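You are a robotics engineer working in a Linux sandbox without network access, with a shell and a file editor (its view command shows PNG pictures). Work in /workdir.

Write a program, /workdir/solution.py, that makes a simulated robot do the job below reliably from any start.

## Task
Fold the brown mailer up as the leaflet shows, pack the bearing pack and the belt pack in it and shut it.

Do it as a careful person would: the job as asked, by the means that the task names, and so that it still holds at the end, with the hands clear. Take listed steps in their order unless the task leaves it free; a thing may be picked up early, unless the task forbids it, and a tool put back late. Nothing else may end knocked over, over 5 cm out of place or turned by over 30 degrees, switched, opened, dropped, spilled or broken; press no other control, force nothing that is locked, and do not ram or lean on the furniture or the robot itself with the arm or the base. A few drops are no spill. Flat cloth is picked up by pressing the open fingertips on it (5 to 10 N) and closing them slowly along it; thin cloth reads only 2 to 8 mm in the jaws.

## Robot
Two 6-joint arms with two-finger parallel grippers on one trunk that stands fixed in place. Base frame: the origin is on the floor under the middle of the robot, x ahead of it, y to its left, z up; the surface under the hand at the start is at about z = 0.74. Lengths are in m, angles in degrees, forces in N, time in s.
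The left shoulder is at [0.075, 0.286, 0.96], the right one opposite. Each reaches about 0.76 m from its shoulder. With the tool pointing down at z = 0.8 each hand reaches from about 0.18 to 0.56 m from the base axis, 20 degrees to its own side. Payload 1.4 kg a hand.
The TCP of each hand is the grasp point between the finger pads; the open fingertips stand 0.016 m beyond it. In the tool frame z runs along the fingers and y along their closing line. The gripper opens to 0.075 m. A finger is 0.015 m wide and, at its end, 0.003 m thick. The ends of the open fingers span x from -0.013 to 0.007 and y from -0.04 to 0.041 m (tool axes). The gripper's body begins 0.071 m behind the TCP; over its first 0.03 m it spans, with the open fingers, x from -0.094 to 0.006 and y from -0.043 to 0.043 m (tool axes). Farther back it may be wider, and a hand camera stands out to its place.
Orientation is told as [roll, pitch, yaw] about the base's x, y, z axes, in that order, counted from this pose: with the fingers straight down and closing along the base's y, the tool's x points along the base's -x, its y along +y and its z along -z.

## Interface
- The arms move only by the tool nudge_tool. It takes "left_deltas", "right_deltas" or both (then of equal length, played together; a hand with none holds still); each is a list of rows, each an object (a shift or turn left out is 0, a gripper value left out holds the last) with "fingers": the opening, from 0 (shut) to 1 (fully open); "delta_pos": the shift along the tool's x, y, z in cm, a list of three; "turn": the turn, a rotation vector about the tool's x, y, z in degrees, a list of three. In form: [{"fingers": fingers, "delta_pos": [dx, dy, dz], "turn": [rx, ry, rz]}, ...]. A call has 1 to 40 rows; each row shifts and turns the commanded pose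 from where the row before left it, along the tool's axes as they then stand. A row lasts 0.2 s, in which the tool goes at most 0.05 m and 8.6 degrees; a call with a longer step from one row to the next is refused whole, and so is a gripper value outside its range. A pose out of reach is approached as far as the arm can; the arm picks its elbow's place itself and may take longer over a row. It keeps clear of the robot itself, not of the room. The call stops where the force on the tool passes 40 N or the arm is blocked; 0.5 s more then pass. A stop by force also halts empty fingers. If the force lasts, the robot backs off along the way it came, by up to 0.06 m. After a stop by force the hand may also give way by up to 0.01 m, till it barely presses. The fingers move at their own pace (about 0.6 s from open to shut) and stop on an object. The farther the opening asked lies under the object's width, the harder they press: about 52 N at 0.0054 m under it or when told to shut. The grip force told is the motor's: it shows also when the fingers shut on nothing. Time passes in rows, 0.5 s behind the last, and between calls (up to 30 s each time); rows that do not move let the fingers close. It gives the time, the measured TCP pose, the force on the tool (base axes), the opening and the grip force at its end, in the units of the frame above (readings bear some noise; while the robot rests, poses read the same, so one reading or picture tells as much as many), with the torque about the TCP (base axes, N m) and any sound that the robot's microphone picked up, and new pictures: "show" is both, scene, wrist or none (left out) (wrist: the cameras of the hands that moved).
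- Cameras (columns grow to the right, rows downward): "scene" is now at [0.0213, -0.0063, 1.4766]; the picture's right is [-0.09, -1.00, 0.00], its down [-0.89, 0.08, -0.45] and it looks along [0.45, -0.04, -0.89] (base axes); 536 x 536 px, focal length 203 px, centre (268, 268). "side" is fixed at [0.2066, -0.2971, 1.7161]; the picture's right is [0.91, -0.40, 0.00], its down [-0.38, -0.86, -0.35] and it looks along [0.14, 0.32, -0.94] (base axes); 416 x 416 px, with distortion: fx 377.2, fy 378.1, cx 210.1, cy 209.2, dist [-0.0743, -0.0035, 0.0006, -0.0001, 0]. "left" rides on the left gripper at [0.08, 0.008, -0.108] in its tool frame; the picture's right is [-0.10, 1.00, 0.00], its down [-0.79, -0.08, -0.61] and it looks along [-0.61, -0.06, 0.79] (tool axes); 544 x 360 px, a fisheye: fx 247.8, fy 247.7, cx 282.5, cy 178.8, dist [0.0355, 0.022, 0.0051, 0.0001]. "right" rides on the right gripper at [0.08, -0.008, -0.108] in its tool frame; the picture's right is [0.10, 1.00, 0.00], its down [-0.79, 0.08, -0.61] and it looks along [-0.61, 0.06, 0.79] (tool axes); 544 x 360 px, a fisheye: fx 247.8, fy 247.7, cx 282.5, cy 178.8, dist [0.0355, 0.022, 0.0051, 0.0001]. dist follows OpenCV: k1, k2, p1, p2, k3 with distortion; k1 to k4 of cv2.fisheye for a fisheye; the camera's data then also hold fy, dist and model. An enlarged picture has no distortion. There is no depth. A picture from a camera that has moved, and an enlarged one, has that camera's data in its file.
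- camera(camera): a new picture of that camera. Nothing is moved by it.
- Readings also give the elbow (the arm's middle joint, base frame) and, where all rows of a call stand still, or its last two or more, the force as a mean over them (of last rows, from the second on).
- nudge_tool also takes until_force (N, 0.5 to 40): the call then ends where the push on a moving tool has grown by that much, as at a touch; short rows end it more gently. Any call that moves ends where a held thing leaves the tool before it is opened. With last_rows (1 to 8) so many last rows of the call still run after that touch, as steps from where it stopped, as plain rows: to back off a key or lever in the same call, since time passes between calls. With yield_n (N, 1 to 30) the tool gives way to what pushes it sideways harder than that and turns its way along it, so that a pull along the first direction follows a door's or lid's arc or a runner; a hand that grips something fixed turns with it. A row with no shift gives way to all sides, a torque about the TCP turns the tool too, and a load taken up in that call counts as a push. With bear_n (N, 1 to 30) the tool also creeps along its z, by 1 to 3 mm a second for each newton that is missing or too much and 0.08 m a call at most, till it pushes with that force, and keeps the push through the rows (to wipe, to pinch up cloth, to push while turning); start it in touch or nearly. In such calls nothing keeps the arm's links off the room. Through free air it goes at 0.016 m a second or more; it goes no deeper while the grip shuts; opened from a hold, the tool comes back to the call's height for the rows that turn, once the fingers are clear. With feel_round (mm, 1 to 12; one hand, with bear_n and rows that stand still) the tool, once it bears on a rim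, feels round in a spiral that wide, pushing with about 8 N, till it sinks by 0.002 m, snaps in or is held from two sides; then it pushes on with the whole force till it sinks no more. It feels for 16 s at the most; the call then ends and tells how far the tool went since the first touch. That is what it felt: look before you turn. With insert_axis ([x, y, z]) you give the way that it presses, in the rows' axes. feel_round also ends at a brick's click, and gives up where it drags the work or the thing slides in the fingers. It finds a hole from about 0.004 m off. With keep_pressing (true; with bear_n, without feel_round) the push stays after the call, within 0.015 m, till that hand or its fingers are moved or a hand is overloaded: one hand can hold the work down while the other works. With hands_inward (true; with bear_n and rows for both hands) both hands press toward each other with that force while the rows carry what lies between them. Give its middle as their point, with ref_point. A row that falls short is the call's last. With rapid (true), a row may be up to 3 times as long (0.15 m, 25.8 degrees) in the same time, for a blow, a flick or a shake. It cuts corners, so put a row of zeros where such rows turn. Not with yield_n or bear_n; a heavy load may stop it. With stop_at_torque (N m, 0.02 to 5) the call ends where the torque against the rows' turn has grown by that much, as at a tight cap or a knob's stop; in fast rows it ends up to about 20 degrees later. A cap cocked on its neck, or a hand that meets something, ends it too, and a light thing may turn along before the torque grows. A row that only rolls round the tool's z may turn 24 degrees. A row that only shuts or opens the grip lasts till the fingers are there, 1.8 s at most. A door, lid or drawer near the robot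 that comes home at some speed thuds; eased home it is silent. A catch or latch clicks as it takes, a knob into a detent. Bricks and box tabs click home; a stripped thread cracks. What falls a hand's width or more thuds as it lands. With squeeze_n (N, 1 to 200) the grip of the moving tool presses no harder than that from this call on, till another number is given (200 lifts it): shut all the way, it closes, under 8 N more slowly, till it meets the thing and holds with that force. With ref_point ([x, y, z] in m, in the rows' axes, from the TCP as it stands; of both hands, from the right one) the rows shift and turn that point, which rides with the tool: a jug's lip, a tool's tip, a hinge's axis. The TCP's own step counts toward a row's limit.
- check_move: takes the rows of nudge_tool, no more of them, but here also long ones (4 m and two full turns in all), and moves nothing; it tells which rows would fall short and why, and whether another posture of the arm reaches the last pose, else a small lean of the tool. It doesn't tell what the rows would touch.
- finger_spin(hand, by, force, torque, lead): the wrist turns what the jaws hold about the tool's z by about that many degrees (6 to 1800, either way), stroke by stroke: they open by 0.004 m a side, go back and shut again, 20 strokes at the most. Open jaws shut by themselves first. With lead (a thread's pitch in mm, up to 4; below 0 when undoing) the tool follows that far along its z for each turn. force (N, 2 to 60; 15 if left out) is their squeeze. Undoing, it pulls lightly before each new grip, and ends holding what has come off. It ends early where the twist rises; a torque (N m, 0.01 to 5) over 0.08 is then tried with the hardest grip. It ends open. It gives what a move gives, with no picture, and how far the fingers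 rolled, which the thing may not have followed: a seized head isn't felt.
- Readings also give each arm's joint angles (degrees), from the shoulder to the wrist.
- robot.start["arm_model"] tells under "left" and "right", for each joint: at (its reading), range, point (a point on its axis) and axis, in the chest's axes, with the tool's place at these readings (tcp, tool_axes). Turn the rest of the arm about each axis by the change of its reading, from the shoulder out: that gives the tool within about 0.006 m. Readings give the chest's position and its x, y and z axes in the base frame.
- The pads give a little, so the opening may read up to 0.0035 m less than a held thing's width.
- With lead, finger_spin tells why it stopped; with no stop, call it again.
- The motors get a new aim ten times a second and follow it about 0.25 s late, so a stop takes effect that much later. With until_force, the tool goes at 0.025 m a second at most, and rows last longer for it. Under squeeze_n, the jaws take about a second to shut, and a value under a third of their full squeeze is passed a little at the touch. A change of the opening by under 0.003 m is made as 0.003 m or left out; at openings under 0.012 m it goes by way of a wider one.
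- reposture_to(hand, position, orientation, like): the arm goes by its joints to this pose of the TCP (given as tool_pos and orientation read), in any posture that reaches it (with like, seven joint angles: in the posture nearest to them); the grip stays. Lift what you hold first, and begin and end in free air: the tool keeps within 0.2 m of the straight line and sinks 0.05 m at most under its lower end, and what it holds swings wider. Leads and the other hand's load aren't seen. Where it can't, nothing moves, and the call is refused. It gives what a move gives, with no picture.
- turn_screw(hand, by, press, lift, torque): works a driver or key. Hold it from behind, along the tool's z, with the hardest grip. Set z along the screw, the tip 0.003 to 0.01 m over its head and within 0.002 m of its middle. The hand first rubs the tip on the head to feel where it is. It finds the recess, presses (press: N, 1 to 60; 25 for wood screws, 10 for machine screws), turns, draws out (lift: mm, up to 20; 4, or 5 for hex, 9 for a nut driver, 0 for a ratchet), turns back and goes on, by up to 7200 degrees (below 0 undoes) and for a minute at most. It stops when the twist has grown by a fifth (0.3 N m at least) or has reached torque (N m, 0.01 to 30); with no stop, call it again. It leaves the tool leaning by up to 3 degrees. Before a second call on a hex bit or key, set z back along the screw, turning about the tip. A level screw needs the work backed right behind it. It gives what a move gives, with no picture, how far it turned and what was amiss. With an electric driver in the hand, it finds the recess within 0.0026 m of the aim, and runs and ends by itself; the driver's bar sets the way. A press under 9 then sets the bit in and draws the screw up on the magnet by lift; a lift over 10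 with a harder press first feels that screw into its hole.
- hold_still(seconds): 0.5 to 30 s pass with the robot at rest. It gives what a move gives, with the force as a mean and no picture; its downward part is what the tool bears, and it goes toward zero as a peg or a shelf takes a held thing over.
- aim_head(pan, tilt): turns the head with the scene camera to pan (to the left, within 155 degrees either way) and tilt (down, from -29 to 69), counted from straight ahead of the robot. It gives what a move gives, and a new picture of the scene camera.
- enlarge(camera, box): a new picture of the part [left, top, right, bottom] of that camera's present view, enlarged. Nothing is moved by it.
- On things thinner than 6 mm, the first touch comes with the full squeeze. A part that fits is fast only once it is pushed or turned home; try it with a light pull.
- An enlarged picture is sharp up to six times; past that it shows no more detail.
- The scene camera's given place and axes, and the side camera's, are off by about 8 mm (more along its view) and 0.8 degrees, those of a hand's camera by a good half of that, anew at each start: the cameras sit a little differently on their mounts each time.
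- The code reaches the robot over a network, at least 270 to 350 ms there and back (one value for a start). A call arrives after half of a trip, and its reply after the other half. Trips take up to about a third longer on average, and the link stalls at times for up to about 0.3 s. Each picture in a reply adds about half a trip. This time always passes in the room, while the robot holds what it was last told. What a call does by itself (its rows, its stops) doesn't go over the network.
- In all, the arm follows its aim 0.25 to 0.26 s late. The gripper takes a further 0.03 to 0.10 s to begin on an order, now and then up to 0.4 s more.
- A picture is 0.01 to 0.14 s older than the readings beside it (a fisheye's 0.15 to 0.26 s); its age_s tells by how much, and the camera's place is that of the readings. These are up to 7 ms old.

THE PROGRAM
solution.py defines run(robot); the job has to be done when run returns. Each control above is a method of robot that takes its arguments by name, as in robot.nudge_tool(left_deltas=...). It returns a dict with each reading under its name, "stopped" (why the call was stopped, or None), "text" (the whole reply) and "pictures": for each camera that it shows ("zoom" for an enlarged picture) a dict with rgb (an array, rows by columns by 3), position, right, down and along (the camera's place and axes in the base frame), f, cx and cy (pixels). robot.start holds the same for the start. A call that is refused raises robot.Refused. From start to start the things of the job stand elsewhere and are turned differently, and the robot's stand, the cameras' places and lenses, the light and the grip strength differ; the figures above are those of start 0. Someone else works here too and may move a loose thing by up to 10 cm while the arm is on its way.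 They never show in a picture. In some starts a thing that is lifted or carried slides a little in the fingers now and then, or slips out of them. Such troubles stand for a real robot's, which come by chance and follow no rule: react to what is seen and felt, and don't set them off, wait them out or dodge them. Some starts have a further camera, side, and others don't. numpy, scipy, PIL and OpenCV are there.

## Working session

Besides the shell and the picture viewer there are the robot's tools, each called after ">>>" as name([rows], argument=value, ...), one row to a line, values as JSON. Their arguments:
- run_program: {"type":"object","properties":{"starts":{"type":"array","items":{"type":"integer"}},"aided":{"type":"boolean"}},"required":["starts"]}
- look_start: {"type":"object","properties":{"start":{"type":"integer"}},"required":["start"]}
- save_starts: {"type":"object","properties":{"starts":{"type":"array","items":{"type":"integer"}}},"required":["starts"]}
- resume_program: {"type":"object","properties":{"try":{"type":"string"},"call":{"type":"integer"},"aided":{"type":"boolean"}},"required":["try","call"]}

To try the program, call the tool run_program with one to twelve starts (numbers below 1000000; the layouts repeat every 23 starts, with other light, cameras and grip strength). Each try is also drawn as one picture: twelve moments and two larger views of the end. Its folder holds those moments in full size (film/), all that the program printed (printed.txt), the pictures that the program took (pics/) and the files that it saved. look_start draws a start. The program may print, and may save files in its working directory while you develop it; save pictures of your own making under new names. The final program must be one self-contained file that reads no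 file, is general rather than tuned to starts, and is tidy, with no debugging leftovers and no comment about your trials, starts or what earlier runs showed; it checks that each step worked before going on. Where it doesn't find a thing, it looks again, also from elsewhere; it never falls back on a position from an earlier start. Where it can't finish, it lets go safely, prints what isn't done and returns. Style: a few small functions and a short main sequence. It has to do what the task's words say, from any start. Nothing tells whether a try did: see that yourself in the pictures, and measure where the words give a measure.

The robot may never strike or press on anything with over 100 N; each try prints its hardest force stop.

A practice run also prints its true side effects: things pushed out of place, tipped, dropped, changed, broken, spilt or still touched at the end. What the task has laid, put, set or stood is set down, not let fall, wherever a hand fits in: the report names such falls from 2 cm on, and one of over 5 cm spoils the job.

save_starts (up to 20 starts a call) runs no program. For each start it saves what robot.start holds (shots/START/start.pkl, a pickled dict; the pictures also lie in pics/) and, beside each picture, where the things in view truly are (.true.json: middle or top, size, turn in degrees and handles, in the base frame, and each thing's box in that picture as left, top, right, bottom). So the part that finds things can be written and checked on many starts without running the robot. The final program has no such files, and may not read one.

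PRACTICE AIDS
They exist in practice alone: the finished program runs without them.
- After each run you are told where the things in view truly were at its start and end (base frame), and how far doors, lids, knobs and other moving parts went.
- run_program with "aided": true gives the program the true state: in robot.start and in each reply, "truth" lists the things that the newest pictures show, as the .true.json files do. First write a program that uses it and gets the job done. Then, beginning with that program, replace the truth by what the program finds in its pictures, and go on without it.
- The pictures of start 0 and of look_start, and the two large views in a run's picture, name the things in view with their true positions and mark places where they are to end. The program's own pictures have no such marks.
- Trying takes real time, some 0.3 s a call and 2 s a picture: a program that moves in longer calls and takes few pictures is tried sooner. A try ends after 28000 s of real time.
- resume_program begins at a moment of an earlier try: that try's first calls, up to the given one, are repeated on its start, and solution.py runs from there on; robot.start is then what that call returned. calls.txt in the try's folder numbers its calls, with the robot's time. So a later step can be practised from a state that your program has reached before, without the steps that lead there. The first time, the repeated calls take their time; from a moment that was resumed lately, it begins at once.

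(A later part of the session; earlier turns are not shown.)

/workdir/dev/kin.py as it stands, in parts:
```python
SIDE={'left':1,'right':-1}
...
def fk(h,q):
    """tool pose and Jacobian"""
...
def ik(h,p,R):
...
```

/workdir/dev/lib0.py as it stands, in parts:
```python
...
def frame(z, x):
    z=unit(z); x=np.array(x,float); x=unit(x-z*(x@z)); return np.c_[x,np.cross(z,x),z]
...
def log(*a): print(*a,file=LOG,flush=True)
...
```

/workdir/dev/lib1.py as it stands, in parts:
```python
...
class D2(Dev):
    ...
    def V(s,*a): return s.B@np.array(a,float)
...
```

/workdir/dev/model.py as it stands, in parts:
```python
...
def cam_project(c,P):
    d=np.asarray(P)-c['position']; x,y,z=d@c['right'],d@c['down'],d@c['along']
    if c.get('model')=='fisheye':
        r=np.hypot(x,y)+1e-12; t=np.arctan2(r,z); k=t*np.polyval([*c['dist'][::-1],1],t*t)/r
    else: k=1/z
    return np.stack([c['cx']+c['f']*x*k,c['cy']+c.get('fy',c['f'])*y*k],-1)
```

View /tmp/a.png

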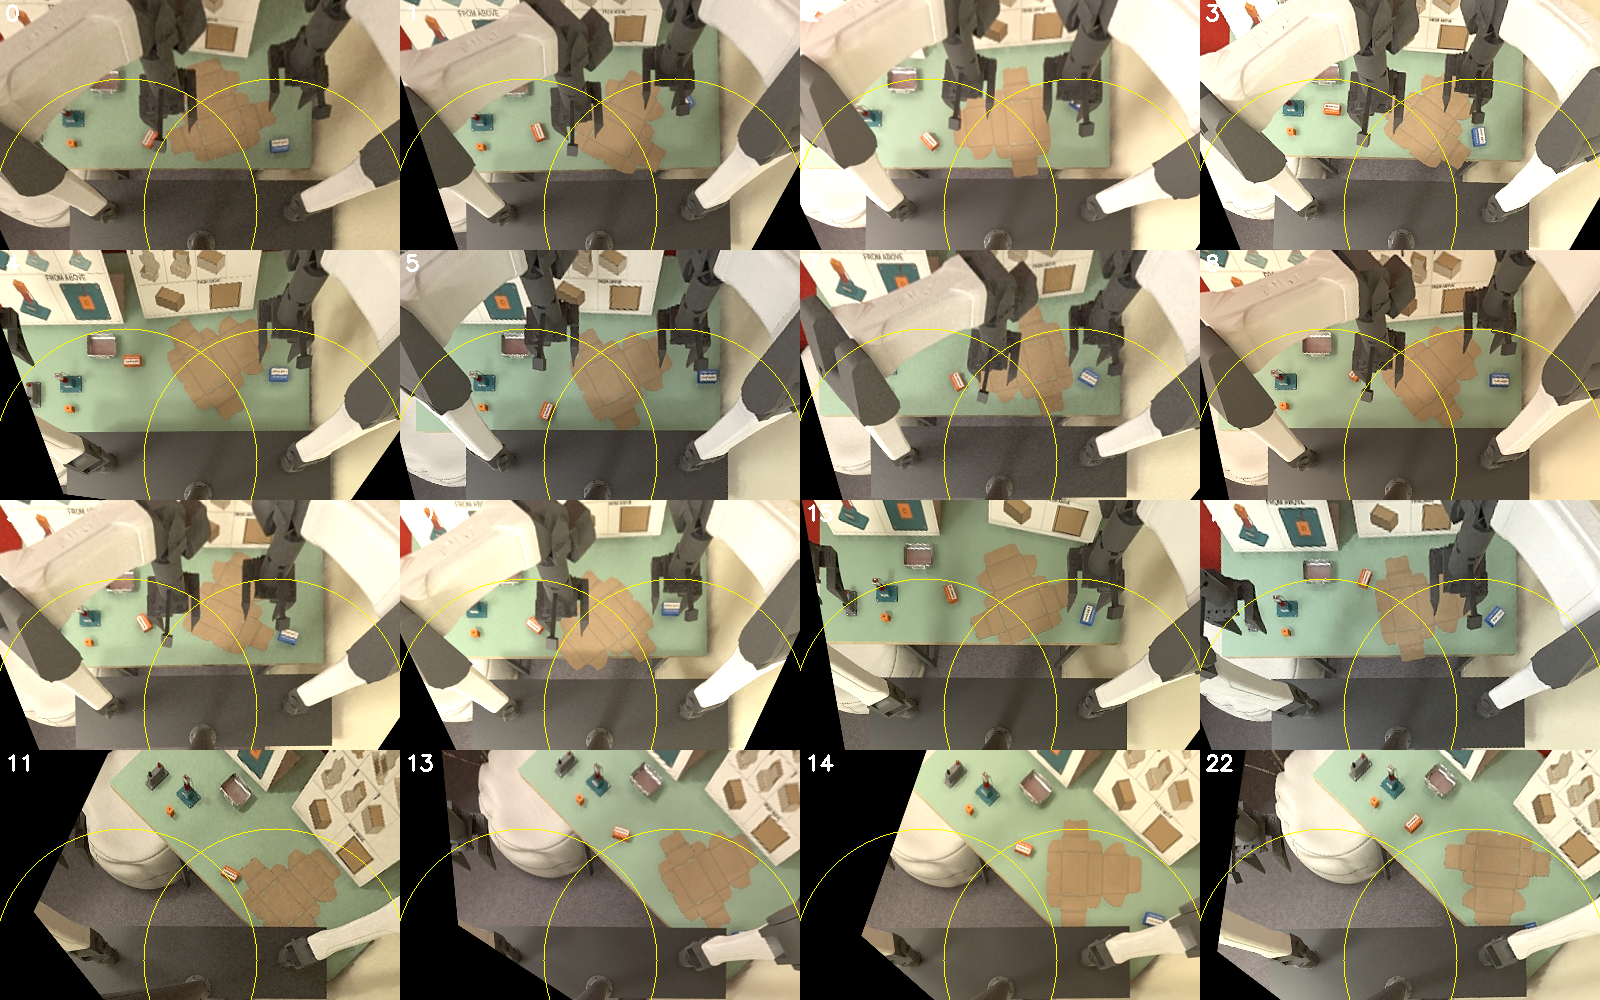

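```bash
cd /tmp; cat > /tmp/col.py <<'E'
import os; os.chdir('/tmp')
for f in ('lib0','kin','model'): exec(open(f'/workdir/dev/{f}.py').read())
import json,glob
def feat(rgb):
    im=np.log(cv2.GaussianBlur(rgb.astype('float32'),(0,0),0.8)+4); return im[...,0]-im[...,1], im[...,2]-im[...,1], im[...,1]
rows=[]
for s in range(0,23,2):
    st=pickle.load(open(f'/workdir/shots/{s}/start.pkl','rb')); o=f'{s:2d}'
    T={e['name']:e for f in glob.glob(f'/workdir/shots/{s}/pics/*.true.json') for e in json.load(open(f))['things']}
    for k in ('scene','right','left'):
        c=st['pictures'][k]; a,b,l=feat(c['rgb']); ok=l>np.log(40)
        t=np.percentile(a[ok],2); m=ok&(abs(a-t)<0.1); ta,tb,tl=[np.median(v[m]) for v in (a,b,l)]
        card=ok&(a-ta>0.3)&(a-ta<0.8)&(b-tb<-0.12)
        u=cam_project(c,np.array(T['brown mailer']['centre']))
        if k=='scene': mm=np.zeros_like(card); mm[int(u[1])-12:int(u[1])+12,int(u[0])-20:int(u[0])+20]=1; card&=mm
        o+=f" | {k[0]} {m.mean():.2f} T {ta:.2f} {tb:.2f} {np.exp(tl):.0f} C "+(' '.join(f'{np.median(v[card])-w:.2f}' for v,w in ((a,ta),(b,tb),(l,tl))) if card.sum()>20 else '-')
    print(o)
print(st['pictures']['right'].keys(), {k:v for k,v in st['pictures']['right'].items() if k!='rgb'}, st['right_tool_pos'],st['right_orientation'])
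print({k:v for k,v in st['pictures']['scene'].items() if k!='rgb'}); print(st.keys()); print(st['arm_model'])
E
python3 /tmp/col.py
```

```text
 0 | s 0.05 T -0.08 -0.32 97 C 0.38 -0.15 -0.16 | r 0.25 T -0.07 -0.35 101 C 0.37 -0.13 -0.15 | l 0.27 T -0.10 -0.33 145 C 0.37 -0.14 -0.26
 2 | s 0.05 T -0.08 -0.26 149 C 0.37 -0.14 -0.21 | r 0.22 T -0.13 -0.28 136 C 0.39 -0.14 -0.29 | l 0.30 T -0.10 -0.27 151 C 0.36 -0.15 -0.23
 4 | s 0.13 T -0.12 -0.31 115 C 0.38 -0.14 -0.19 | r 0.27 T -0.11 -0.31 119 C 0.38 -0.14 -0.26 | l 0.01 T -0.36 -0.14 67 C 0.53 -0.22 0.35
 6 | s 0.06 T -0.07 -0.32 121 C 0.38 -0.15 -0.29 | r 0.20 T -0.12 -0.29 105 C 0.39 -0.15 -0.28 | l 0.01 T -0.30 -0.14 65 C 0.48 -0.20 0.45
 8 | s 0.06 T -0.06 -0.32 117 C 0.38 -0.14 -0.18 | r 0.26 T -0.10 -0.31 103 C 0.38 -0.15 -0.22 | l 0.35 T -0.10 -0.31 119 C 0.39 -0.16 -0.37
10 | s 0.06 T -0.12 -0.30 145 C 0.37 -0.13 -0.15 | r 0.23 T -0.04 -0.34 115 C 0.38 -0.14 -0.25 | l 0.20 T -0.12 -0.32 130 C 0.38 -0.14 -0.24
12 | s 0.11 T -0.09 -0.31 107 C 0.39 -0.16 -0.25 | r 0.23 T -0.13 -0.31 87 C 0.39 -0.15 -0.25 | l 0.01 T -0.35 -0.14 56 C 0.55 -0.25 0.39
14 | s 0.10 T -0.10 -0.35 138 C 0.39 -0.15 -0.34 | r 0.24 T -0.09 -0.35 121 C 0.38 -0.14 -0.16 | l 0.09 T -0.09 -0.34 165 C 0.37 -0.16 -0.33
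16 | s 0.06 T -0.19 -0.20 123 C 0.38 -0.14 -0.24 | r 0.23 T -0.13 -0.26 124 C 0.38 -0.14 -0.23 | l 0.26 T -0.18 -0.15 141 C 0.38 -0.17 -0.42
18 | s 0.05 T -0.10 -0.33 125 C 0.38 -0.14 -0.16 | r 0.20 T -0.13 -0.32 130 C 0.38 -0.14 -0.21 | l 0.27 T -0.12 -0.31 138 C 0.38 -0.14 -0.27
20 | s 0.08 T -0.11 -0.30 118 C 0.37 -0.13 -0.08 | r 0.25 T -0.18 -0.27 110 C 0.39 -0.15 -0.26 | l 0.01 T -0.39 -0.12 67 C 0.49 -0.28 0.33
22 | s 0.05 T -0.14 -0.27 133 C 0.39 -0.15 -0.35 | r 0.26 T -0.16 -0.30 129 C 0.38 -0.13 -0.12 | l 0.08 T -0.16 -0.25 171 C 0.37 -0.16 -0.33
dict_keys(['position', 'right', 'down', 'along', 'f', 'cx', 'cy', 'fy', 'dist', 'model', 'age_s', 'rgb']) {'position': array([ 0.1063, -0.6307,  1.0588]), 'right': array([-0.0871,  0.9961, -0.0138]), 'down': array([0.7831, 0.077 , 0.6172]), 'along': array([ 0.6158,  0.0429, -0.7867]), 'f': 247.8, 'cx': 282.5, 'cy': 178.8, 'fy': 247.7, 'dist': array([0.0355, 0.022 , 0.0051, 0.0001]), 'model': 'fisheye', 'age_s': 0.234} [0.1869, -0.6254, 0.951] [-0.7, -0.4, -0.7]
{'position': array([ 0.0055, -0.0392,  1.4742]), 'right': array([-0.6062, -0.7953,  0.    ]), 'down': array([-0.7222,  0.5506, -0.4187]), 'along': array([ 0.333 , -0.2538, -0.9081]), 'f': 201.0, 'cx': 268.0, 'cy': 268.0, 'age_s': 0.042}
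dict_keys(['stopped', 'text', 't', 'left_tool_pos', 'left_orientation', 'left_force', 'left_ft_torque', 'left_opening', 'left_grasp_force', 'left_joint angles', 'left_elbow', 'right_tool_pos', 'right_orientation', 'right_force', 'right_ft_torque', 'right_opening', 'right_grasp_force', 'right_joint angles', 'right_elbow', 'chest position', 'chest axes', 'head pan, tilt', 'pictures', 'arm_model'])
{'left': {'at': [-8.73, 8.14, 0.0, 102.98, 70.1, 90.02, -8.11], 'range': [[-148.0, 173.0], [-88.0, 118.0], [0.0, 0.0], [2.0, 175.0], [-88.0, 88.0], [2.0, 178.0], [-118.0, 118.0]], 'point': [[0.06, 0.3, -0.0409], [0.0798, 0.303, 0.0], [0.0798, 0.303, 0.0], [0.1167, 0.3087, 0.2613], [0.364, 0.3467, 0.229], [0.4015, 0.3525, 0.1542], [0.3617, 0.3464, 0.1197]], 'axis': [[0.0, 0.0, -1.0], [-0.1518, 0.9884, 0.0], [0.0, 0.0, 0.0], [-0.1518, 0.9884, 0.0], [-0.1518, 0.9884, 0.0], [0.9882, 0.1518, -0.0214], [0.0212, 0.0029, 0.9998]], 'slides': [False, False, False, False, False, False, False], 'tcp': [0.3149, 0.3455, -0.0103], 'tool_axes': [[-0.9997, -0.0109, 0.0212], [-0.011, 0.9999, -0.0027], [-0.0212, -0.0029, -0.9998]]}, 'right': {'at': [-62.33, 20.58, 0.0, 86.73, 71.85, 89.99, -61.63], 'range': [[-148.0, 173.0], [-88.0, 118.0], [0.0, 0.0], [2.0, 175.0], [-88.0, 88.0], [2.0, 178.0], [-118.0, 118.0]], 'point': [[0.06, -0.3, -0.0409], [0.0693, -0.3177, 0.0], [0.0693, -0.3177, 0.0], [0.1124, -0.3999, 0.2471], [0.2293, -0.6229, 0.2315], [0.2481, -0.6588, 0.1581], [0.23, -0.6243, 0.1222]], 'axis': [[0.0, 0.0, 1.0], [0.8856, 0.4644, 0.0], [0.0, 0.0, 0.0], [0.8856, 0.4644, 0.0], [0.8856, 0.4644, 0.0], [-0.4643, 0.8856, -0.0146], [0.007, -0.0128, -0.9999]], 'slides': [False, False, False, False, False, False, False], 'tcp': [0.187, -0.6254, -0.0091], 'tool_axes': [[-0.9999, 0.0122, -0.0071], [0.0123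, 0.9998, -0.0127], [0.007, -0.0128, -0.9999]]}}
```

```bash
cd /tmp; cat > /tmp/c.py <<'E'
import os; os.chdir('/tmp')
for f in ('lib0','kin','model'): exec(open(f'/workdir/dev/{f}.py').read())
for s in (21,18):
    D,Z,T=pickle.load(open(f'/workdir/runs/007_start{s}/data.pkl','rb'))
    for h in SIDE:
        E=[];TAU=[]
        for d in D:
            if d['h']!=h: continue
            q=ik(h,*d['meas']); qc=ik(h,*d['cmd']); J=fk(h,q)[2]
            E.append(qc-q); TAU.append(-J.T@np.r_[d['F'],d['T']])
        E=np.degrees(E);TAU=np.array(TAU)
        out=[]
        for j in range(6):
            p=np.polyfit(TAU[:,j],E[:,j],1); out.append((round(57.3/p[0],1),round(p[1],2),round(np.std(E[:,j]-np.polyval(p,TAU[:,j])),2)))
        print(s,h,[tuple(map(float,o)) for o in out])
E
python3 /tmp/c.py; cat /workdir/runs/016_start6/calls.txt | head -8 | cut -c1-200
```

```text
21 left [(337.7, -0.05, 0.28), (-51.3, -0.41, 0.92), (160.6, -0.52, 0.62), (-187.5, 0.31, 0.78), (-59.0, -0.04, 0.76), (30.9, -0.19, 0.55)]
21 right [(386.6, -0.03, 0.23), (-54.1, -0.78, 0.81), (180.8, -0.26, 0.47), (-352.2, 0.17, 0.62), (23.4, 0.01, 0.75), (37.3, 0.07, 0.6)]
18 left [(249.4, 0.08, 0.23), (-75.8, -0.34, 1.22), (154.6, -0.26, 0.42), (-233.6, -0.02, 0.62), (32.0, 0.21, 0.69), (33.8, 0.11, 0.62)]
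18 right [(84.7, 0.06, 0.27), (-114.3, -0.09, 0.98), (134.3, -0.09, 0.4), (-211.7, 0.08, 0.59), (38.4, -0.02, 0.74), (42.0, 0.06, 0.67)]
1 2.2 s nudge_tool
2 5.5 s nudge_tool
3 7.2 s nudge_tool
4 8.7 s nudge_tool
5 11.1 s nudge_tool
6 12.6 s nudge_tool
7 14.1 s nudge_tool
8 14.4 s enlarge
```

```bash
mkdir -p /workdir/src && cd /workdir/src && cat > 10_base.py <<'E'
"""Folds the brown mailer as its leaflet shows, packs the two packs and shuts the lid.

Lengths are in mm, angles in degrees, forces in N.  The box frame has its origin on the table under the
middle of the box's floor, X to the box's right, Y toward its lid and Z up.  A side is +1 (right) or -1 (left).
"""
import copy
import re
from collections import namedtuple

import cv2
import numpy as np
from scipy.ndimage import map_coordinates
from scipy.optimize import least_squares
from scipy.spatial.transform import Rotation

X, Y, Z = np.eye(3)
RIGHT, LEFT = 1, -1
SIDES = (RIGHT, LEFT)


class Failed(Exception):
    """A step that could not be done."""


def vec(*values):
    return np.array(values, float)


def unit(v):
    return v / np.maximum(np.linalg.norm(v, axis=-1, keepdims=True), 1e-9)


def spin(rotation_vector):
    return cv2.Rodrigues(np.radians(np.asarray(rotation_vector, float)))[0]


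def spin_of(matrix):
    return Rotation.from_matrix(matrix).as_rotvec(degrees=True)


def sin(angle):
    return np.sin(np.radians(angle))


def cos(angle):
    return np.cos(np.radians(angle))


def bearing(x, y):
    return np.degrees(np.arctan2(y, x))


def wrap(angle):
    return (angle + 180) % 360 - 180


# ---------------------------------------------------------------- the mailer

CARD = 3.0
Panel = namedtuple('Panel', 'parent hinge axis outline')


def blank_panels():
    """The die line.  A panel is named by its kind, and by its side too if it comes in a pair."""
    def whole(half):
        return np.array(half + [(-x, y) for x, y in half[::-1]], float)

    def strip(x0, y0, x1, y1):
        return [(x0, -y0), (x1, -y1), (x1, y1), (x0, y0)]

    ear = [(85, 54.5), (129.5, 55), (133, 58.5), (133, 91), (110, 106), (85, 107.5)]
    wing = [(77, 113), (82, 113), (89, 116), (103, 126), (115.5, 140), (126, 156), (126, 189), (77, 206)]
    panels = {
        'floor': Panel(None, 0 * X, X, whole([(88.2, -52.5), (88.2, 52.5)])),
        'front': Panel('floor', -52.5 * Y, -X, whole([(85, -52.5), (85, -110), (10.5, -110), (7.5, -102.5), (1, -99.5)])),
        'back': Panel('floor', 52.5 * Y, X, whole([(85, 52.5), (85, 110.5)])),
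        'lid': Panel('back', 110.5 * Y, X, whole([(77, 110.5), (77, 212.2)])),
        'tuck': Panel('lid', 212.2 * Y, X, whole([(72.5, 212.2), (72.5, 243), (70, 253), (62, 262), (52, 264.5)]))}
    for side in SIDES:
        for kind, parent, hinge, outline in (
                ('front ear', 'front', 85, [(x, -y) for x, y in ear]),
                ('back ear', 'back', 85, ear),
                ('wing', 'lid', 77, wing),
                ('outer', 'floor', 88.2, strip(88.2, 53.5, 146.3, 53.5)),
                ('rim', ('outer', side), 146.3, strip(146.3, 49.5, 153.1, 49.5)),
                ('inner', ('rim', side), 153.1, strip(153.1, 49.5, 208.5, 46.5))):
            panels[kind, side] = Panel(parent, side * hinge * X, -side * Y, np.array(outline) * (side, 1.0))
    return panels


def border(outline, spacing=4):
    """Points along an outline and the outward normal at each."""
    turning = np.sign(cv2.contourArea(outline.astype('float32'), True))
    points, normals = [], []
    for a, b in zip(outline, np.roll(outline, -1, 0)):
        count = int(np.linalg.norm(b - a) / spacing)
        points += [[*(a + (b - a) * (i + 0.5) / count), 0] for i in range(count)]
        normals += [turning * unit(vec(b[1] - a[1], a[0] - b[0], 0))] * count
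    return np.array(points), np.array(normals)


def stencil(outline):
    mask = np.zeros((1200, 1200), 'uint8')
    return cv2.fillPoly(mask, [np.round(outline * 2 + 600).astype('int32')], 1).astype(bool)


PANELS = blank_panels()
BORDERS = {name: border(panel.outline) for name, panel in PANELS.items()}
STENCILS = {name: stencil(panel.outline) for name, panel in PANELS.items()}
MIDDLE = vec(0, 45, 0)          # the flat blank's centre of mass


class Box:
    """Where the mailer lies, the direction of its Y, and how far each crease is folded."""

    def __init__(self, origin, heading, folds=None):
        self.origin, self.heading, self.folds = np.array(origin, float), heading, dict(folds or {})
        self.axes = spin((heading - 90) * Z)

    def point(self, local):
        return self.origin + np.asarray(local) @ self.axes.T

    def local(self, point):
        return (np.asarray(point) - self.origin) @ self.axes

    def changed(self, shift=(0, 0, 0), folds=None):
        """A copy, shifted by x, y and a turn, with some folds replaced."""
        return Box(self.origin + (*shift[:2], 0), self.heading + shift[2], {**self.folds, **(folds or {})})

    def frames(self):
        """For each panel, the map from the die line to its mid-plane in the base frame."""
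        frames = {None: (self.axes, self.origin + CARD / 2 * Z)}
        for name, panel in PANELS.items():
            axes, origin = frames[panel.parent]
            fold = spin(panel.axis * self.folds.get(name, 0))
            frames[name] = axes @ fold, origin + axes @ (panel.hinge - fold @ panel.hinge)
        del frames[None]
        return frames

    def edges(self):
        """Points on all panels' borders, their outward normals and their panels' normals."""
        parts = [(BORDERS[name][0] @ axes.T + origin, BORDERS[name][1] @ axes.T, np.tile(axes[:, 2], (len(BORDERS[name][0]), 1)))
                 for name, (axes, origin) in self.frames().items()]
        return [np.vstack(part) for part in zip(*parts)]

    def first_hit(self, eye, points):
        """At what share of the way from the eye to each point the card is met (inf for never)."""
        nearest = np.full(len(points), np.inf)
        for name, (axes, origin) in self.frames().items():
            start, rays = (eye - origin) @ axes, (points - eye) @ axes
            share = -start[2] / (rays[:, 2] + 1e-9)
            u, v = np.clip((start[:2] + rays[:, :2] * share[:, None]) * 2 + 600.5, 0, 1199).astype(int).T
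            nearest = np.where(STENCILS[name][v, u] & (share > 0), np.minimum(nearest, share), nearest)
        return nearest


E
cat > 20_arm.py <<'E'
# ---------------------------------------------------------------- the arms

LIMITS = vec([-148, 173], [-88, 118], [2, 175], [-88, 88], [2, 178], [-118, 118])
UPPER_ARM, FOREARM, FOREARM_BEND, WRIST, HAND, HAND_OFFSET, TIP = 264, 252.3, 13.76, 74, 182.3, 44, 16
STIFFNESS = vec(60, 60, 50, 10, 10, 10) * np.radians(1000)      # N mm per degree
FRICTION_LAG = vec(0.15, 1.3, 0.85, 0.7, 0.8, 0.72)             # by which each joint trails its command
POINTING_DOWN = np.diag([-1.0, 1.0, -1.0])
NO_FORCE = np.zeros(3)
Way = namedtuple('Way', 'tip tool force grip', defaults=(NO_FORCE, None))


def tool(sail=0, back=0, out=0):
    """The right hand's axes in the box frame.  The fingers' slanted edge (the sail) first points along Y;
    the hand then leans back toward -Y and out toward X, and the whole is turned about Z by `sail`."""
    return spin(sail * Z) @ spin(out * Y) @ spin(back * X) @ spin(90 * Z) @ POINTING_DOWN


class Arm:
    """Kinematics of one arm, with its errors of build, and the pose that it was last told."""

    def __init__(self, side):
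        self.side, self.name = side, 'right' if side == RIGHT else 'left'
        self.shoulder = vec(60, -300 * side, 960)
        self.errors = np.zeros((6, 3))      # six joint zeros, base shift and turn, camera shift and turn
        self.lags = np.array([FRICTION_LAG, -FRICTION_LAG])
        self.lag = np.zeros(6)
        self.joints = self.command = self.aim = self.opening = None

    def forward(self, q):
        """The fingertips' nominal place, the tool's axes and the tips' shift for a radian of each joint."""
        out = vec(cos(q[0]), self.side * sin(q[0]), 0)
        across, pitch = np.cross(Z, out), q[1] + q[2] + q[3]

        def link(angle):
            return sin(angle) * out + cos(angle) * Z

        upper = self.shoulder + 20 * out
        elbow = upper + UPPER_ARM * link(q[1])
        fore = elbow + FOREARM * link(q[1] + q[2] - FOREARM_BEND)
        wrist = fore + WRIST * link(pitch)
        yaw_axis = self.side * link(pitch + 90)
        axes = spin(yaw_axis * (q[4] - 90)) @ np.c_[link(pitch + 90), across, link(pitch)]
        axes = axes @ spin(self.side * q[5] * Z)
        tip = wrist + HAND * axes[:, 2] + HAND_OFFSET * axes[:, 0]
        joint_axes = [self.side * Z, across, across, across, yaw_axis, self.side * axes[:, 2]]
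        return tip, axes, np.cross(joint_axes, tip - np.array([self.shoulder, upper, elbow, fore, wrist, wrist]))

    def inverse(self, tip, axes):
        wrist = tip - HAND * axes[:, 2] - HAND_OFFSET * axes[:, 0] - self.shoulder
        out = unit(wrist * (1, 1, 0))
        pitch = bearing(axes[2, 2], axes[:, 2] @ out) % 360
        yaw = np.degrees(np.arcsin(np.clip(axes[:, 2] @ vec(-out[1], out[0], 0), -1, 1)))
        unrolled = cos(pitch) * out - sin(pitch) * Z
        roll = bearing(unrolled @ axes[:, 0], -unrolled @ axes[:, 1])
        r, z = wrist @ out - 20 - WRIST * sin(pitch), wrist[2] - WRIST * cos(pitch)
        elbow = np.degrees(np.arccos(np.clip((r * r + z * z - UPPER_ARM ** 2 - FOREARM ** 2) / (2 * UPPER_ARM * FOREARM), -1, 1)))
        lift = bearing(z, r) - bearing(UPPER_ARM + FOREARM * cos(elbow), FOREARM * sin(elbow))
        elbow += FOREARM_BEND
        return vec(self.side * bearing(*out[:2]), lift, elbow, pitch - lift - elbow, 90 - self.side * yaw, self.side * roll)

    def pose(self, q=None, errors=None):
        """Where the fingertips and the tool truly are at these joint readings."""
        q, errors = self.joints if q is None else q, self.errors if errors is None else errors
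        tip, axes, _ = self.forward(q + errors[:2].ravel())
        tilt = spin(errors[3])
        return self.shoulder + errors[2] + tilt @ (tip - self.shoulder), tilt @ axes

    def solve(self, way):
        tilt = spin(-self.errors[3])
        return self.inverse(self.shoulder + tilt @ (way.tip - self.shoulder - self.errors[2]), tilt @ way.tool) - self.errors[:2].ravel()

    def margin(self, way):
        """How many degrees the joints have to spare at this pose; a nearly straight elbow counts as a limit."""
        q = self.solve(way)
        return min(np.min(q - LIMITS[:, 0]), np.min(LIMITS[:, 1] - q), (q[2] - FOREARM_BEND - 12) / 2)

    def read(self, reading):
        axes = Rotation.from_euler('xyz', reading[self.name + '_orientation'], degrees=True).as_matrix() @ POINTING_DOWN
        self.joints = self.inverse(1000 * vec(*reading[self.name + '_tool_pos']) + TIP * axes[:, 2], axes)
        self.opening = 1000 * reading[self.name + '_opening']

    def steps(self, ways, pace):
        """The poses, one for each row, on straight lines through the ways."""
        steps, last = [], self.aim
        for way in ways:
            turn = spin_of(last.tool.T @ way.tool)
            count = int(np.ceil(max(np.linalg.norm(way.tip - last.tip) / pace, np.linalg.norm(turn) / 7,
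                                    np.linalg.norm(way.force - last.force) / 4, 1)))
            steps += [Way(last.tip + (way.tip - last.tip) * share, last.tool @ spin(turn * share),
                          last.force + (way.force - last.force) * share, way.grip)
                      for share in np.arange(1, count + 1) / count]
            last = way
        return steps

    def rows(self, steps):
        """Rows for the steps, each with the state after it.  The command leads each joint by its friction
        and by what the soft joint gives under the step's force."""
        rows, (point, axes), lag, last = [], self.command, self.lag, self.joints
        for step in steps:
            if self.margin(step) < 2:
                raise Failed(f'the {self.name} hand cannot reach {step.tip.round()}')
            q = self.solve(step)
            moving = abs(q - last) > 0.12
            lag, last = np.where(moving, np.where(q > last, *self.lags), lag), np.where(moving, q, last)
            told = np.clip(q + lag + self.forward(q)[2] @ step.force / STIFFNESS, LIMITS[:, 0] + 1, LIMITS[:, 1] - 1)
            tip, new_axes, _ = self.forward(told)
            shift, turn = (tip - TIP * new_axes[:, 2] - point) @ axes, spin_of(axes.T @ new_axes)
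            share = 1 / max(1, np.linalg.norm(shift) / 49, np.linalg.norm(turn) / 8.5)
            point, axes = point + axes @ shift * share, axes @ spin(turn * share)
            row = {'delta_pos': list(shift * share / 10), 'turn': list(turn * share)}
            rows.append((row if step.grip is None else {**row, 'fingers': step.grip / 75}, ((point, axes), step, lag)))
        return rows

    def learn_lag(self, travel):
        """After a move through free air, notes how far the joints that moved have stayed behind."""
        point, axes = self.command
        behind = self.inverse(point + TIP * axes[:, 2], axes) - self.joints
        self.lags += 0.4 * np.clip(behind - self.lags, -0.6, 0.6) * [travel > 1.5, travel < -1.5]


E
cat > 30_vision.py <<'E'
# ---------------------------------------------------------------- pictures

class View:
    """A picture with its camera.  `red` and `blue` are log colour ratios, counted from the table's green."""

    def __init__(self, picture, arm=None):
        self.lens = {key: picture.get(key) for key in ('f', 'fy', 'cx', 'cy', 'dist', 'model')}
        self.told = 1000 * vec(*picture['position']), np.c_[picture['right'], picture['down'], picture['along']]
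        self.arm, self.joints = arm, arm and arm.joints
        self.eye, self.axes = self.told
        logs = np.log(cv2.GaussianBlur(picture['rgb'].astype('float32'), (0, 0), 0.7) + 4)
        self.light, red, blue = logs[..., 1], logs[..., 0] - logs[..., 1], logs[..., 2] - logs[..., 1]
        green = (self.light > 3.7) & (red < 0.08) & (red > -0.3) & (blue < -0.08) & (blue > -0.5)
        table = (np.median(red[green]), np.median(blue[green])) if green.sum() > 500 else (-0.1, -0.3)
        self.red, self.blue = red - table[0], blue - table[1]

    def correct(self, errors):
        """Sets the camera's true place, from its arm's errors or from its own shift and turn."""
        eye, axes = self.told
        if self.arm:
            told_tip, told_tool, _ = self.arm.forward(self.joints)
            tip, true_tool = self.arm.pose(self.joints, errors)
            eye = tip + true_tool @ ((eye - told_tip) @ told_tool + errors[4])
            self.eye, self.axes = eye, true_tool @ spin(errors[5]) @ told_tool.T @ axes
        else:
            self.eye, self.axes = eye + errors[0], spin(errors[1]) @ axes
        return self

    def project(self, points):
        x, y, z = np.moveaxis((points - self.eye) @ self.axes, -1, 0)
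        lens = self.lens
        if lens['model'] == 'fisheye':
            radius = np.hypot(x, y) + 1e-9
            angle = np.arctan2(radius, z)
            scale = angle * np.polyval([*lens['dist'][::-1], 1], angle ** 2) / radius
        else:
            scale = 1 / np.maximum(z, 1)
        return np.stack([lens['cx'] + lens['f'] * x * scale, lens['cy'] + (lens['fy'] or lens['f']) * y * scale], -1)

    def sample(self, pixels, *channels):
        where = [pixels[..., 1] - 0.5, pixels[..., 0] - 0.5]
        return [map_coordinates(getattr(self, name), where, order=1, cval=np.nan) for name in channels or ('red', 'blue', 'light')]


def is_table(red, blue, light):
    return (abs(red) < 0.1) & (abs(blue) < 0.12) & (light > 3.3)


def is_card(red, blue, light):
    return (red > 0.29) & (red < 0.62) & (blue < -0.06) & (blue > -0.42) & (light > 3.2)


CELL = 3
GRID = np.stack(np.meshgrid(np.arange(-100, 900, CELL), np.arange(-900, 800, CELL), indexing='ij'), -1)


def from_above(view, height):
    """The view's colours on a level grid."""
    return view.sample(view.project(np.dstack([GRID, np.full(GRID.shape[:2], height)])))


def search_blank(view, table):
    """The place and heading at which the flat blank fits the picture best, and the share of it that does."""
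    colours = from_above(view, table + CARD)
    evidence = is_card(*colours).astype('float32') - is_table(*colours)
    half, best = 80, (0, None)
    for heading in range(0, 360, 4):
        box = Box((0, 0, 0), heading)
        shape = np.zeros((2 * half + 1, 2 * half + 1), 'float32')
        for panel in PANELS.values():
            corners = (panel.outline - MIDDLE[:2]) @ box.axes[:2, :2].T / CELL + half
            cv2.fillPoly(shape, [np.round(corners[:, ::-1]).astype('int32')], 1)
        scores = cv2.filter2D(evidence, -1, 2 * shape - cv2.dilate(shape, np.ones((11, 11))), borderType=cv2.BORDER_CONSTANT)
        cell = np.unravel_index(scores.argmax(), scores.shape)
        if scores[cell] / shape.sum() > best[0]:
            best = scores[cell] / shape.sum(), Box(vec(*GRID[cell], table) - box.point(MIDDLE), heading)
    return best


Match = namedtuple('Match', 'index face normal pixel')


def edge_points(box, match):
    points, _, faces = box.edges()
    return points[match.index] + faces[match.index] * match.face[:, None]


def match_outline(view, box, reach):
    """Pairs points of the box's silhouette with the card-to-table steps within `reach` pixels of them."""
    points, outward, faces = box.edges()
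    pixels = view.project(points)
    along = unit(view.project(points + np.cross(outward, faces)) - pixels)
    normal = along[:, ::-1] * (1, -1)
    normal *= np.sign(((view.project(points + outward) - pixels) * normal).sum(1, keepdims=True))
    face = CARD / 2 * np.sign(((view.project(points + faces) - pixels) * normal).sum(1))
    points = points + faces * face[:, None]
    index = np.flatnonzero(np.isinf(box.first_hit(view.eye, points + 3 * outward)) & np.isinf(box.first_hit(view.eye, points + 7 * outward)))
    pixels, normal, offsets = view.project(points[index]), normal[index], np.arange(-reach - 3, reach + 3.1, 0.5)
    colours = view.sample(pixels[:, None] + normal[:, None] * offsets[:, None])
    red = np.nan_to_num(colours[0])
    step = np.where(is_card(*colours)[:, :-12] & is_table(*colours)[:, 12:], red[:, 4:-8] - red[:, 8:-4], 0)
    near = abs(offsets[6:-6] - offsets[6:-6][(step - 0.002 * abs(offsets[6:-6])).argmax(1), None]) < 2.1
    weight = np.maximum(step * near, 0) ** 2
    found = weight.max(1) > 0.08 ** 2
    offset = (weight @ offsets[6:-6])[found] / weight.sum(1)[found]
    return Match(index[found], face[index][found], normal[found], pixels[found] + normal[found] * offset[:, None])


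def misfit(view, points, match):
    return ((view.project(points) - match.pixel) * match.normal).sum(1)


def sight_blank(view, box):
    """Finds the flat blank's outline in a view whose camera is known only roughly: its points and their pixels."""
    probe, nudge = copy.copy(view), np.zeros(6)

    def residuals(nudge):
        probe.eye, probe.axes = view.eye + nudge[:3], spin(nudge[3:]) @ view.axes
        return np.r_[misfit(probe, points, match), nudge / (15, 15, 15, 4, 4, 4)]

    for reach in (40, 25, 12, 6, 3, 3):
        match = match_outline(probe, box, reach)
        points = edge_points(box, match)
        nudge = least_squares(residuals, nudge, loss='cauchy', f_scale=max(0.7, reach / 5)).x
        errors = residuals(nudge)[:-6]
    good = abs(errors) < 1.5
    if good.sum() < 70 or good.mean() < 0.8:
        return None
    keep = np.flatnonzero(good)[::max(1, good.sum() // 90)]
    return box.local(points[keep]), Match(*(part[keep] for part in match))


ARM_DOUBT = vec([1, 1.5, 1.5], [2.5, 2.5, 2.5], [5, 5, 5], [1, 1, 1], [4, 4, 4], [0.5, 0.5, 0.5])
HEAD_DOUBT = vec([10, 10, 15], [0.9, 0.9, 0.9])


def adjust(sightings, arms, head_errors, table):
    """Fits the arms' and cameras' errors, the table's height and the blank's places to all sightings.
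    Each sighting is (box, view, points of the blank, match).  Returns the head's errors and the last box."""
    boxes = list({id(box): box for box, *_ in sightings}.values())
    doubts = np.vstack([HEAD_DOUBT, ARM_DOUBT, ARM_DOUBT, [[60, 60, 20]] * len(boxes)])

    def unpack(values):
        rows = values[1:].reshape(-1, 3) * doubts
        placed = {id(box): Box((*box.origin[:2] + shift[:2], table + 5 * values[0]), box.heading + shift[2])
                  for box, shift in zip(boxes, rows[14:])}
        return {None: rows[:2], arms[RIGHT]: rows[2:8], arms[LEFT]: rows[8:14]}, placed

    def residuals(values):
        errors, placed = unpack(values)
        return np.concatenate([values] + [
            (0.3 if view.arm else 0.6) * misfit(view.correct(errors[view.arm]), placed[id(box)].point(points), match)
            for box, view, points, match in sightings])

    known = np.vstack([head_errors, arms[RIGHT].errors, arms[LEFT].errors, np.zeros((len(boxes), 3))])
    errors, placed = unpack(least_squares(residuals, np.r_[0, (known / doubts).ravel()], max_nfev=8).x)
    for arm in arms.values():
        arm.errors = errors[arm]
    return errors[None], placed[id(boxes[-1])]


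E
cat > /tmp/t1.py <<'E'
import os,pickle,time,glob; os.chdir('/tmp')
for f in sorted(glob.glob('/workdir/src/[123]*.py')): exec(compile(open(f).read(),f,'exec'))
np.set_printoptions(precision=1,suppress=True,linewidth=200)
for s in (21,18):
    D,Zs,T=pickle.load(open(f'/workdir/runs/007_start{s}/data.pkl','rb'))
    arms={k:Arm(k) for k in SIDES}
    t=time.time(); v=View(Zs[0]); sc,box=search_blank(v,740); print(sc,box.origin,box.heading,T['brown mailer']['centre'],T['brown mailer']['yaw']+90,time.time()-t)
    S=[(box,v,*sight_blank(v,box))]; head,b=adjust(S,arms,np.zeros((2,3)),740); print(head.ravel(),b.origin,b.heading,time.time()-t)
    S=[(b,*S[0][1:])]; V=[]
    for d in D:
        if d['pic'] is None: continue
        a=arms[1 if d['h']=='right' else -1]; p,R=d['meas']; a.joints=a.inverse(p*1000+16*R[:,2],R)
        assert np.abs(a.forward(a.joints)[0]-p*1000-16*R[:,2]).max()<0.01 and np.abs(a.forward(a.joints)[1]-R).max()<1e-4
        w=View(d['pic'],a); r=sight_blank(w,b); print(r and len(r[0]),end=' ')
        if r: V.append((b,w,*r))
    print(time.time()-t); ref=None
    for sub in (V,V[::3],V[1::3],V[2::4]):
        t=time.time()
        for a in arms.values(): a.errors=np.zeros((6,3))
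        head,bb=adjust(S+sub,arms,np.zeros((2,3)),740)
        tips=np.array([bb.local(w.arm.pose(w.joints)[0]) for _,w,_,_ in V])
        if ref is None: ref=tips; print(arms[1].errors.ravel(),arms[-1].errors.ravel())
        print(len(sub),head.ravel(),bb.origin,round(bb.heading,2),'tip diff rms',np.sqrt(((tips-ref)**2).mean(0)),'px',np.round([np.std(misfit(w.correct(w.arm.errors),bb.point(p),m)) for _,w,p,m in V],1).mean(),round(time.time()-t,1))
E
python3 /tmp/t1.py
```

```text
1.1642654 [452.4  30.3 740. ] 352 [0.459, 0.015, 0.741] -9.0 1.4980955123901367
[-0.3  0.4 -6.1 -0.9 -0.9  0. ] [464.5  17.  740.7] 351.7254892570752 1.7015883922576904
176 178 118 114 102 114 175 113 115 98 126 95 102 112 123 131 93 92 122 98 117 90 102 103 176 6.312999963760376
[ 0.1  1.1  0.8 -0.8 -1.6 -2.7  0.4  0.4  1.7  0.6 -0.8  0.1 -2.7  1.8 -6.5  0.1 -0.3 -0.2] [-0.7 -0.4  0.3  2.8 -1.5 -0.7  1.9 -1.4 -6.4  0.5 -0.7  0.7 -5.5 -2.1 -2.5  0.2 -0.2  0.1]
25 [-8.9  3.8 -1.6 -0.8 -0.8 -0.4] [455.6  18.8 744.8] 351.28 tip diff rms [0. 0. 0.] px 0.816 6.7
9 [-6.9  2.7 -2.1 -0.9 -0.8 -0.4] [457.8  17.4 744.5] 351.3 tip diff rms [1.  1.4 4.5] px 1.3760000000000003 1.9
8 [-10.4   2.   -3.8  -0.9  -0.8  -0.3] [453.8  16.5 742.4] 351.33 tip diff rms [2.3 0.7 3.9] px 1.2399999999999998 0.9
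6 [-9.2  2.7 -4.6 -0.9 -0.8 -0.3] [455.1  17.8 741.6] 351.38 tip diff rms [1. 1. 3.] px 1.116 0.9
1.1671425 [351.7 -66.4 740. ] 16 [0.366, -0.065, 0.741] 14.0 0.9085772037506104
[ -0.1  -0.3 -16.3   0.5  -0.8  -0. ] [356.6 -57.4 741.8] 14.252580123924313 1.0345184803009033
121 90 95 112 None None 158 152 None None 114 112 112 116 109 109 157 105 101 91 None None 117 114 112 None 3.773581027984619
[ 0.3  1.3  0.9 -2.7 -2.7  0.4 -4.9 -1.4 -0.2  0.2 -1.6  0.3  1.  -1.1 -5.  -0.1  0.2  0.1] [-0.3  0.9  0.6  2.5  1.2  2.7  3.5  2.2 -4.1 -0.4 -1.5  0.3 -3.4 -0.5 -2.5  0.5  0.3 -0.1]
19 [  5.4  -3.4 -13.3   0.4  -0.9   0.9] [363.9 -56.8 745.9] 15.24 tip diff rms [0. 0. 0.] px 0.8210526315789474 2.8
7 [  6.2  -3.9 -14.8   0.4  -0.9   0.7] [364.6 -58.6 744.4] 15.02 tip diff rms [0.8 2.  1.9] px 1.1631578947368422 1.1
6 [  4.6  -0.8 -15.    0.4  -0.9   0.6] [362.6 -55.  743.8] 14.9 tip diff rms [3.2 2.1 1.9] px 1.4000000000000001 0.8
5 [  4.4  -3.7 -17.8   0.4  -0.9   1. ] [362.8 -56.3 741.1] 15.37 tip diff rms [3.1 1.3 3. ] px 1.5473684210526313 0.7
```

```bash
cat > /tmp/t2.py <<'E'
import os,pickle,time,glob; os.chdir('/tmp')
for f in sorted(glob.glob('/workdir/src/[123]*.py')): exec(compile(open(f).read(),f,'exec'))
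np.set_printoptions(precision=2,suppress=True,linewidth=200)
acc={};ims=[]
for s in (21,18):
    D,Zs,T=pickle.load(open(f'/workdir/runs/007_start{s}/data.pkl','rb'))
    m=T['brown mailer']; b=Box((m['centre'][0]*1e3,m['centre'][1]*1e3,740),m['yaw']+90)
    for i,pic in enumerate([d['pic'] for d in D if d['pic'] is not None]+Zs[:1]):
        w=View(pic); r=sight_blank(w,b)
        if not r: continue
        P,M=r; P=b.point(P); e0,a0=w.eye,w.axes
        def f(x): w.eye,w.axes=e0+x[:3],spin(x[3:6])@a0; return misfit(w,P,M)+x[6]
        x=least_squares(f,np.zeros(7)).x; f(x); M=match_outline(w,b,3); P=edge_points(b,M)
        x=least_squares(f,x,loss='cauchy').x; r=f(x); out=b.edges()[1][M.index]
        sc=((w.project(P+out)-w.project(P))*M.normal).sum(1)
        print(s,i,len(r),'bias',round(x[6],2),'rms',round(r.std(),2),'px/mm',round(sc.mean(),2),end=' | ')
        for k,v in zip(M.index,-r/sc): acc.setdefault(k,[]).append(v)
        if i in (3,16) :
            im=pic['rgb'].copy(); im=cv2.resize(im,None,fx=1.5,fy=1.5)
            for u,e in zip(M.pixel,r): cv2.circle(im,tuple((u*1.5).astype(int)),1,(255,0,0) if abs(e)>0.8 else (0,0,255),-1)
            ims.append(im)
b=Box((0,0,0),90); P=b.edges()[0]; names=[n for n in PANELS for _ in BORDERS[n][0]]
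print()
for n in PANELS:
    print(n,' '.join(f'{np.median(acc[k]):.1f}' for k in sorted(acc) if names[k]==n and len(acc[k])>5))
ims=(ims+ims)[:4]
cv2.imwrite('/tmp/a.png',np.vstack([np.hstack(ims[:2]),np.hstack(ims[2:])])[...,::-1])
E
python3 /tmp/t2.py
```

```text
21 0 189 bias -0.39 rms 0.53 px/mm 0.98 | 21 1 187 bias -0.41 rms 0.59 px/mm 0.92 | 21 2 241 bias -0.29 rms 0.5 px/mm 0.73 | 21 3 236 bias -0.18 rms 0.58 px/mm 0.85 | 21 4 212 bias -0.23 rms 0.48 px/mm 0.8 | 21 5 238 bias -0.22 rms 0.48 px/mm 0.75 | 21 6 184 bias -0.18 rms 0.55 px/mm 0.95 | 21 7 227 bias -0.27 rms 0.28 px/mm 0.65 | 21 8 231 bias -0.22 rms 0.31 px/mm 0.63 | 21 9 305 bias -0.39 rms 0.54 px/mm 0.63 | 21 10 254 bias -0.31 rms 0.41 px/mm 0.75 | 21 11 287 bias -0.29 rms 0.38 px/mm 0.69 | 21 12 205 bias 0.03 rms 0.4 px/mm 0.81 | 21 13 224 bias -0.51 rms 0.4 px/mm 0.78 | 21 14 258 bias -0.37 rms 0.53 px/mm 0.71 | 21 15 274 bias -0.45 rms 0.55 px/mm 0.67 | 21 16 190 bias -0.27 rms 0.4 px/mm 0.66 | 21 17 195 bias -0.35 rms 0.61 px/mm 0.85 | 21 18 246 bias 0.06 rms 0.44 px/mm 0.64 | 21 19 201 bias -0.4 rms 0.47 px/mm 0.66 | 21 20 237 bias -0.33 rms 0.47 px/mm 0.7 | 21 21 191 bias -0.36 rms 0.55 px/mm 0.96 | 21 22 212 bias -0.24 rms 0.52 px/mm 0.83 | 21 23 214 bias -0.31 rms 0.56 px/mm 0.83 | 21 24 186 bias -0.75 rms 0.58 px/mm 1.03 | 21 25 360 bias -0.11 rms 0.45 px/mm 0.67 | 18 0 252 bias -0.92 rms 0.5 px/mm 0.66 | 18 1 277 bias -0.53 rms 0.51 px/mm 0.8 | 18 2 293 bias -0.51 rms 0.48 px/mm 0.77 | 18 3 226 bias -0.12 rms 0.4 px/mm 0.85 | 18 6 163 bias -0.25 rms 0.53 px/mm 0.95 | 18 7 165 bias -0.34 rms 0.76 px/mm 1.03 | 18 10 234 bias -0.15 rms 0.52 px/mm 0.93 | 18 11 225 bias -0.29 rms 0.31 px/mm 0.87 | 18 12 223 bias -0.7 rms 0.38 px/mm 0.74 | 18 13 236 bias -0.27 rms 0.4 px/mm 0.81 | 18 14 327 bias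 -0.61 rms 0.36 px/mm 0.58 | 18 15 331 bias -0.74 rms 0.4 px/mm 0.59 | 18 16 161 bias -0.26 rms 0.51 px/mm 1.02 | 18 17 215 bias -0.26 rms 0.46 px/mm 0.78 | 18 18 209 bias -0.31 rms 0.54 px/mm 0.81 | 18 19 279 bias -0.5 rms 0.39 px/mm 0.71 | 18 22 243 bias -0.23 rms 0.58 px/mm 0.98 | 18 23 236 bias -0.67 rms 0.51 px/mm 0.7 | 18 24 225 bias -0.83 rms 0.47 px/mm 0.7 | 18 26 359 bias 0.01 rms 0.49 px/mm 0.79 | 
floor 
front -0.3 -0.2 -0.1 -0.1 -0.0 -0.0 -0.0 -0.0 -0.0 -0.0 -0.0 0.0 -0.0 0.0 -0.0 -0.0 -0.0 -0.1 -0.6 -0.6 -0.6 -0.5 -0.6 -0.9 -0.2 0.0 -0.0 0.0 0.0 0.0 -0.0 -0.0 0.0 0.0 0.0 0.0 0.1 -0.0 0.0 -0.0 -0.0 -0.1 0.8
back 0.0 0.6
lid 1.1 -0.1 -0.1 2.6 -0.4 -0.3 0.7 2.3
tuck 0.5 0.0 -0.2 -0.2 -0.1 -0.1 -0.3 -0.1 -0.1 -0.8 -0.3 -0.8 -0.8 -0.4 -0.3 -0.1 -0.2 -0.1 -0.2 -0.2 -0.2 -0.1 -0.1 -0.0 -0.2 -0.2 -0.2 -0.0 0.1 -0.0 0.0 -0.0 0.0 0.0 -0.0 0.0 -0.1 -0.1 -0.0 -0.2 -0.3 -0.7 -0.7 -0.0 -0.5 -0.3 -0.2 -0.3 -0.1 -0.1 -0.1 -0.1 -0.0 0.5
('front ear', 1) -0.3 -0.2 -0.2 -0.2 -0.2 -0.2 -0.2 -0.3 0.5 0.4 0.2 -0.1 -0.4 -0.7 -0.2 0.2 0.3 0.3 0.4 0.6
('back ear', 1) -0.4 -0.0 0.0 0.0 0.1 0.1 0.0 -0.0 0.7 0.9 0.6 0.3 0.0 -0.2 0.3 0.8 0.7 0.6 0.4
('wing', 1) -0.2 0.4 0.5 0.3 0.0 0.2 0.2 -0.1 -0.1 -0.1 -0.2 -0.5 -0.5 -0.1 -0.1 -0.1 -0.1 -0.1 -0.3 -0.8 -1.4 -0.7 -0.8 -0.5 -0.4 -0.4 -0.4 -0.4 -0.5 -0.5 -0.5 0.8
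('outer', 1) 0.3 0.3 0.1 0.3 -0.2 -0.0 0.4 0.6 0.7
('rim', 1) 0.2 -0.0
('inner', 1) -0.0 0.0 0.0 0.0 0.1 0.0 0.1 0.1 0.1 0.0 0.0 0.0 -0.0 -0.7 -0.6 1.0 2.0 1.9 1.9 1.7 -0.2 -0.5 -0.6 -0.5 -0.5 -0.5 -0.5 -0.5 0.1 1.8 2.0 2.0 1.9 0.8 -0.3 -0.6 -0.2 0.2 0.3 0.3 0.3 0.2 0.3 0.2 0.1 0.1 0.1 0.0 -0.1
('front ear', -1) -0.2 -0.1 -0.2 -0.1 -0.3 -0.2 -0.2 -0.2 0.3 0.5 0.2 -0.1 -0.3 -0.5 -0.1 0.4 0.4 0.4 0.5 0.6
('back ear', -1) -0.4 0.0 0.0 -0.1 -0.0 0.0 0.1 -0.0 0.8 0.8 0.6 0.3 0.1 -0.1 0.2 0.5 0.5 0.6 0.2 0.5
('wing', -1) -0.5 0.4 0.5 0.3 0.1 0.4 0.3 -0.1 -0.1 -0.1 -0.1 -0.5 -0.6 -0.2 -0.1 -0.1 -0.1 -0.1 -0.1 -0.3 -0.8 -0.3 -0.4 -0.3 -0.3 -0.3 -0.2 -0.2 -0.3 -0.3 -0.4 0.3
('outer', -1) 0.1 0.2 0.2 0.1 0.3 -0.2 -0.0 0.2 0.5 0.5
('rim', -1) 0.1 -0.2
('inner', -1) -0.1 -0.1 -0.0 -0.0 -0.0 -0.0 -0.0 -0.0 -0.0 -0.0 -0.0 -0.0 -0.1 -0.5 -0.3 1.0 2.1 2.2 2.1 1.9 -0.1 -0.4 -0.3 -0.4 -0.4 -0.5 -0.4 -0.4 -0.0 2.0 2.1 2.1 2.1 0.9 -0.2 -0.7 -0.4 0.1 0.2 0.2 0.2 0.1 0.1 0.1 0.1 0.0 -0.0 -0.1 -0.2
```

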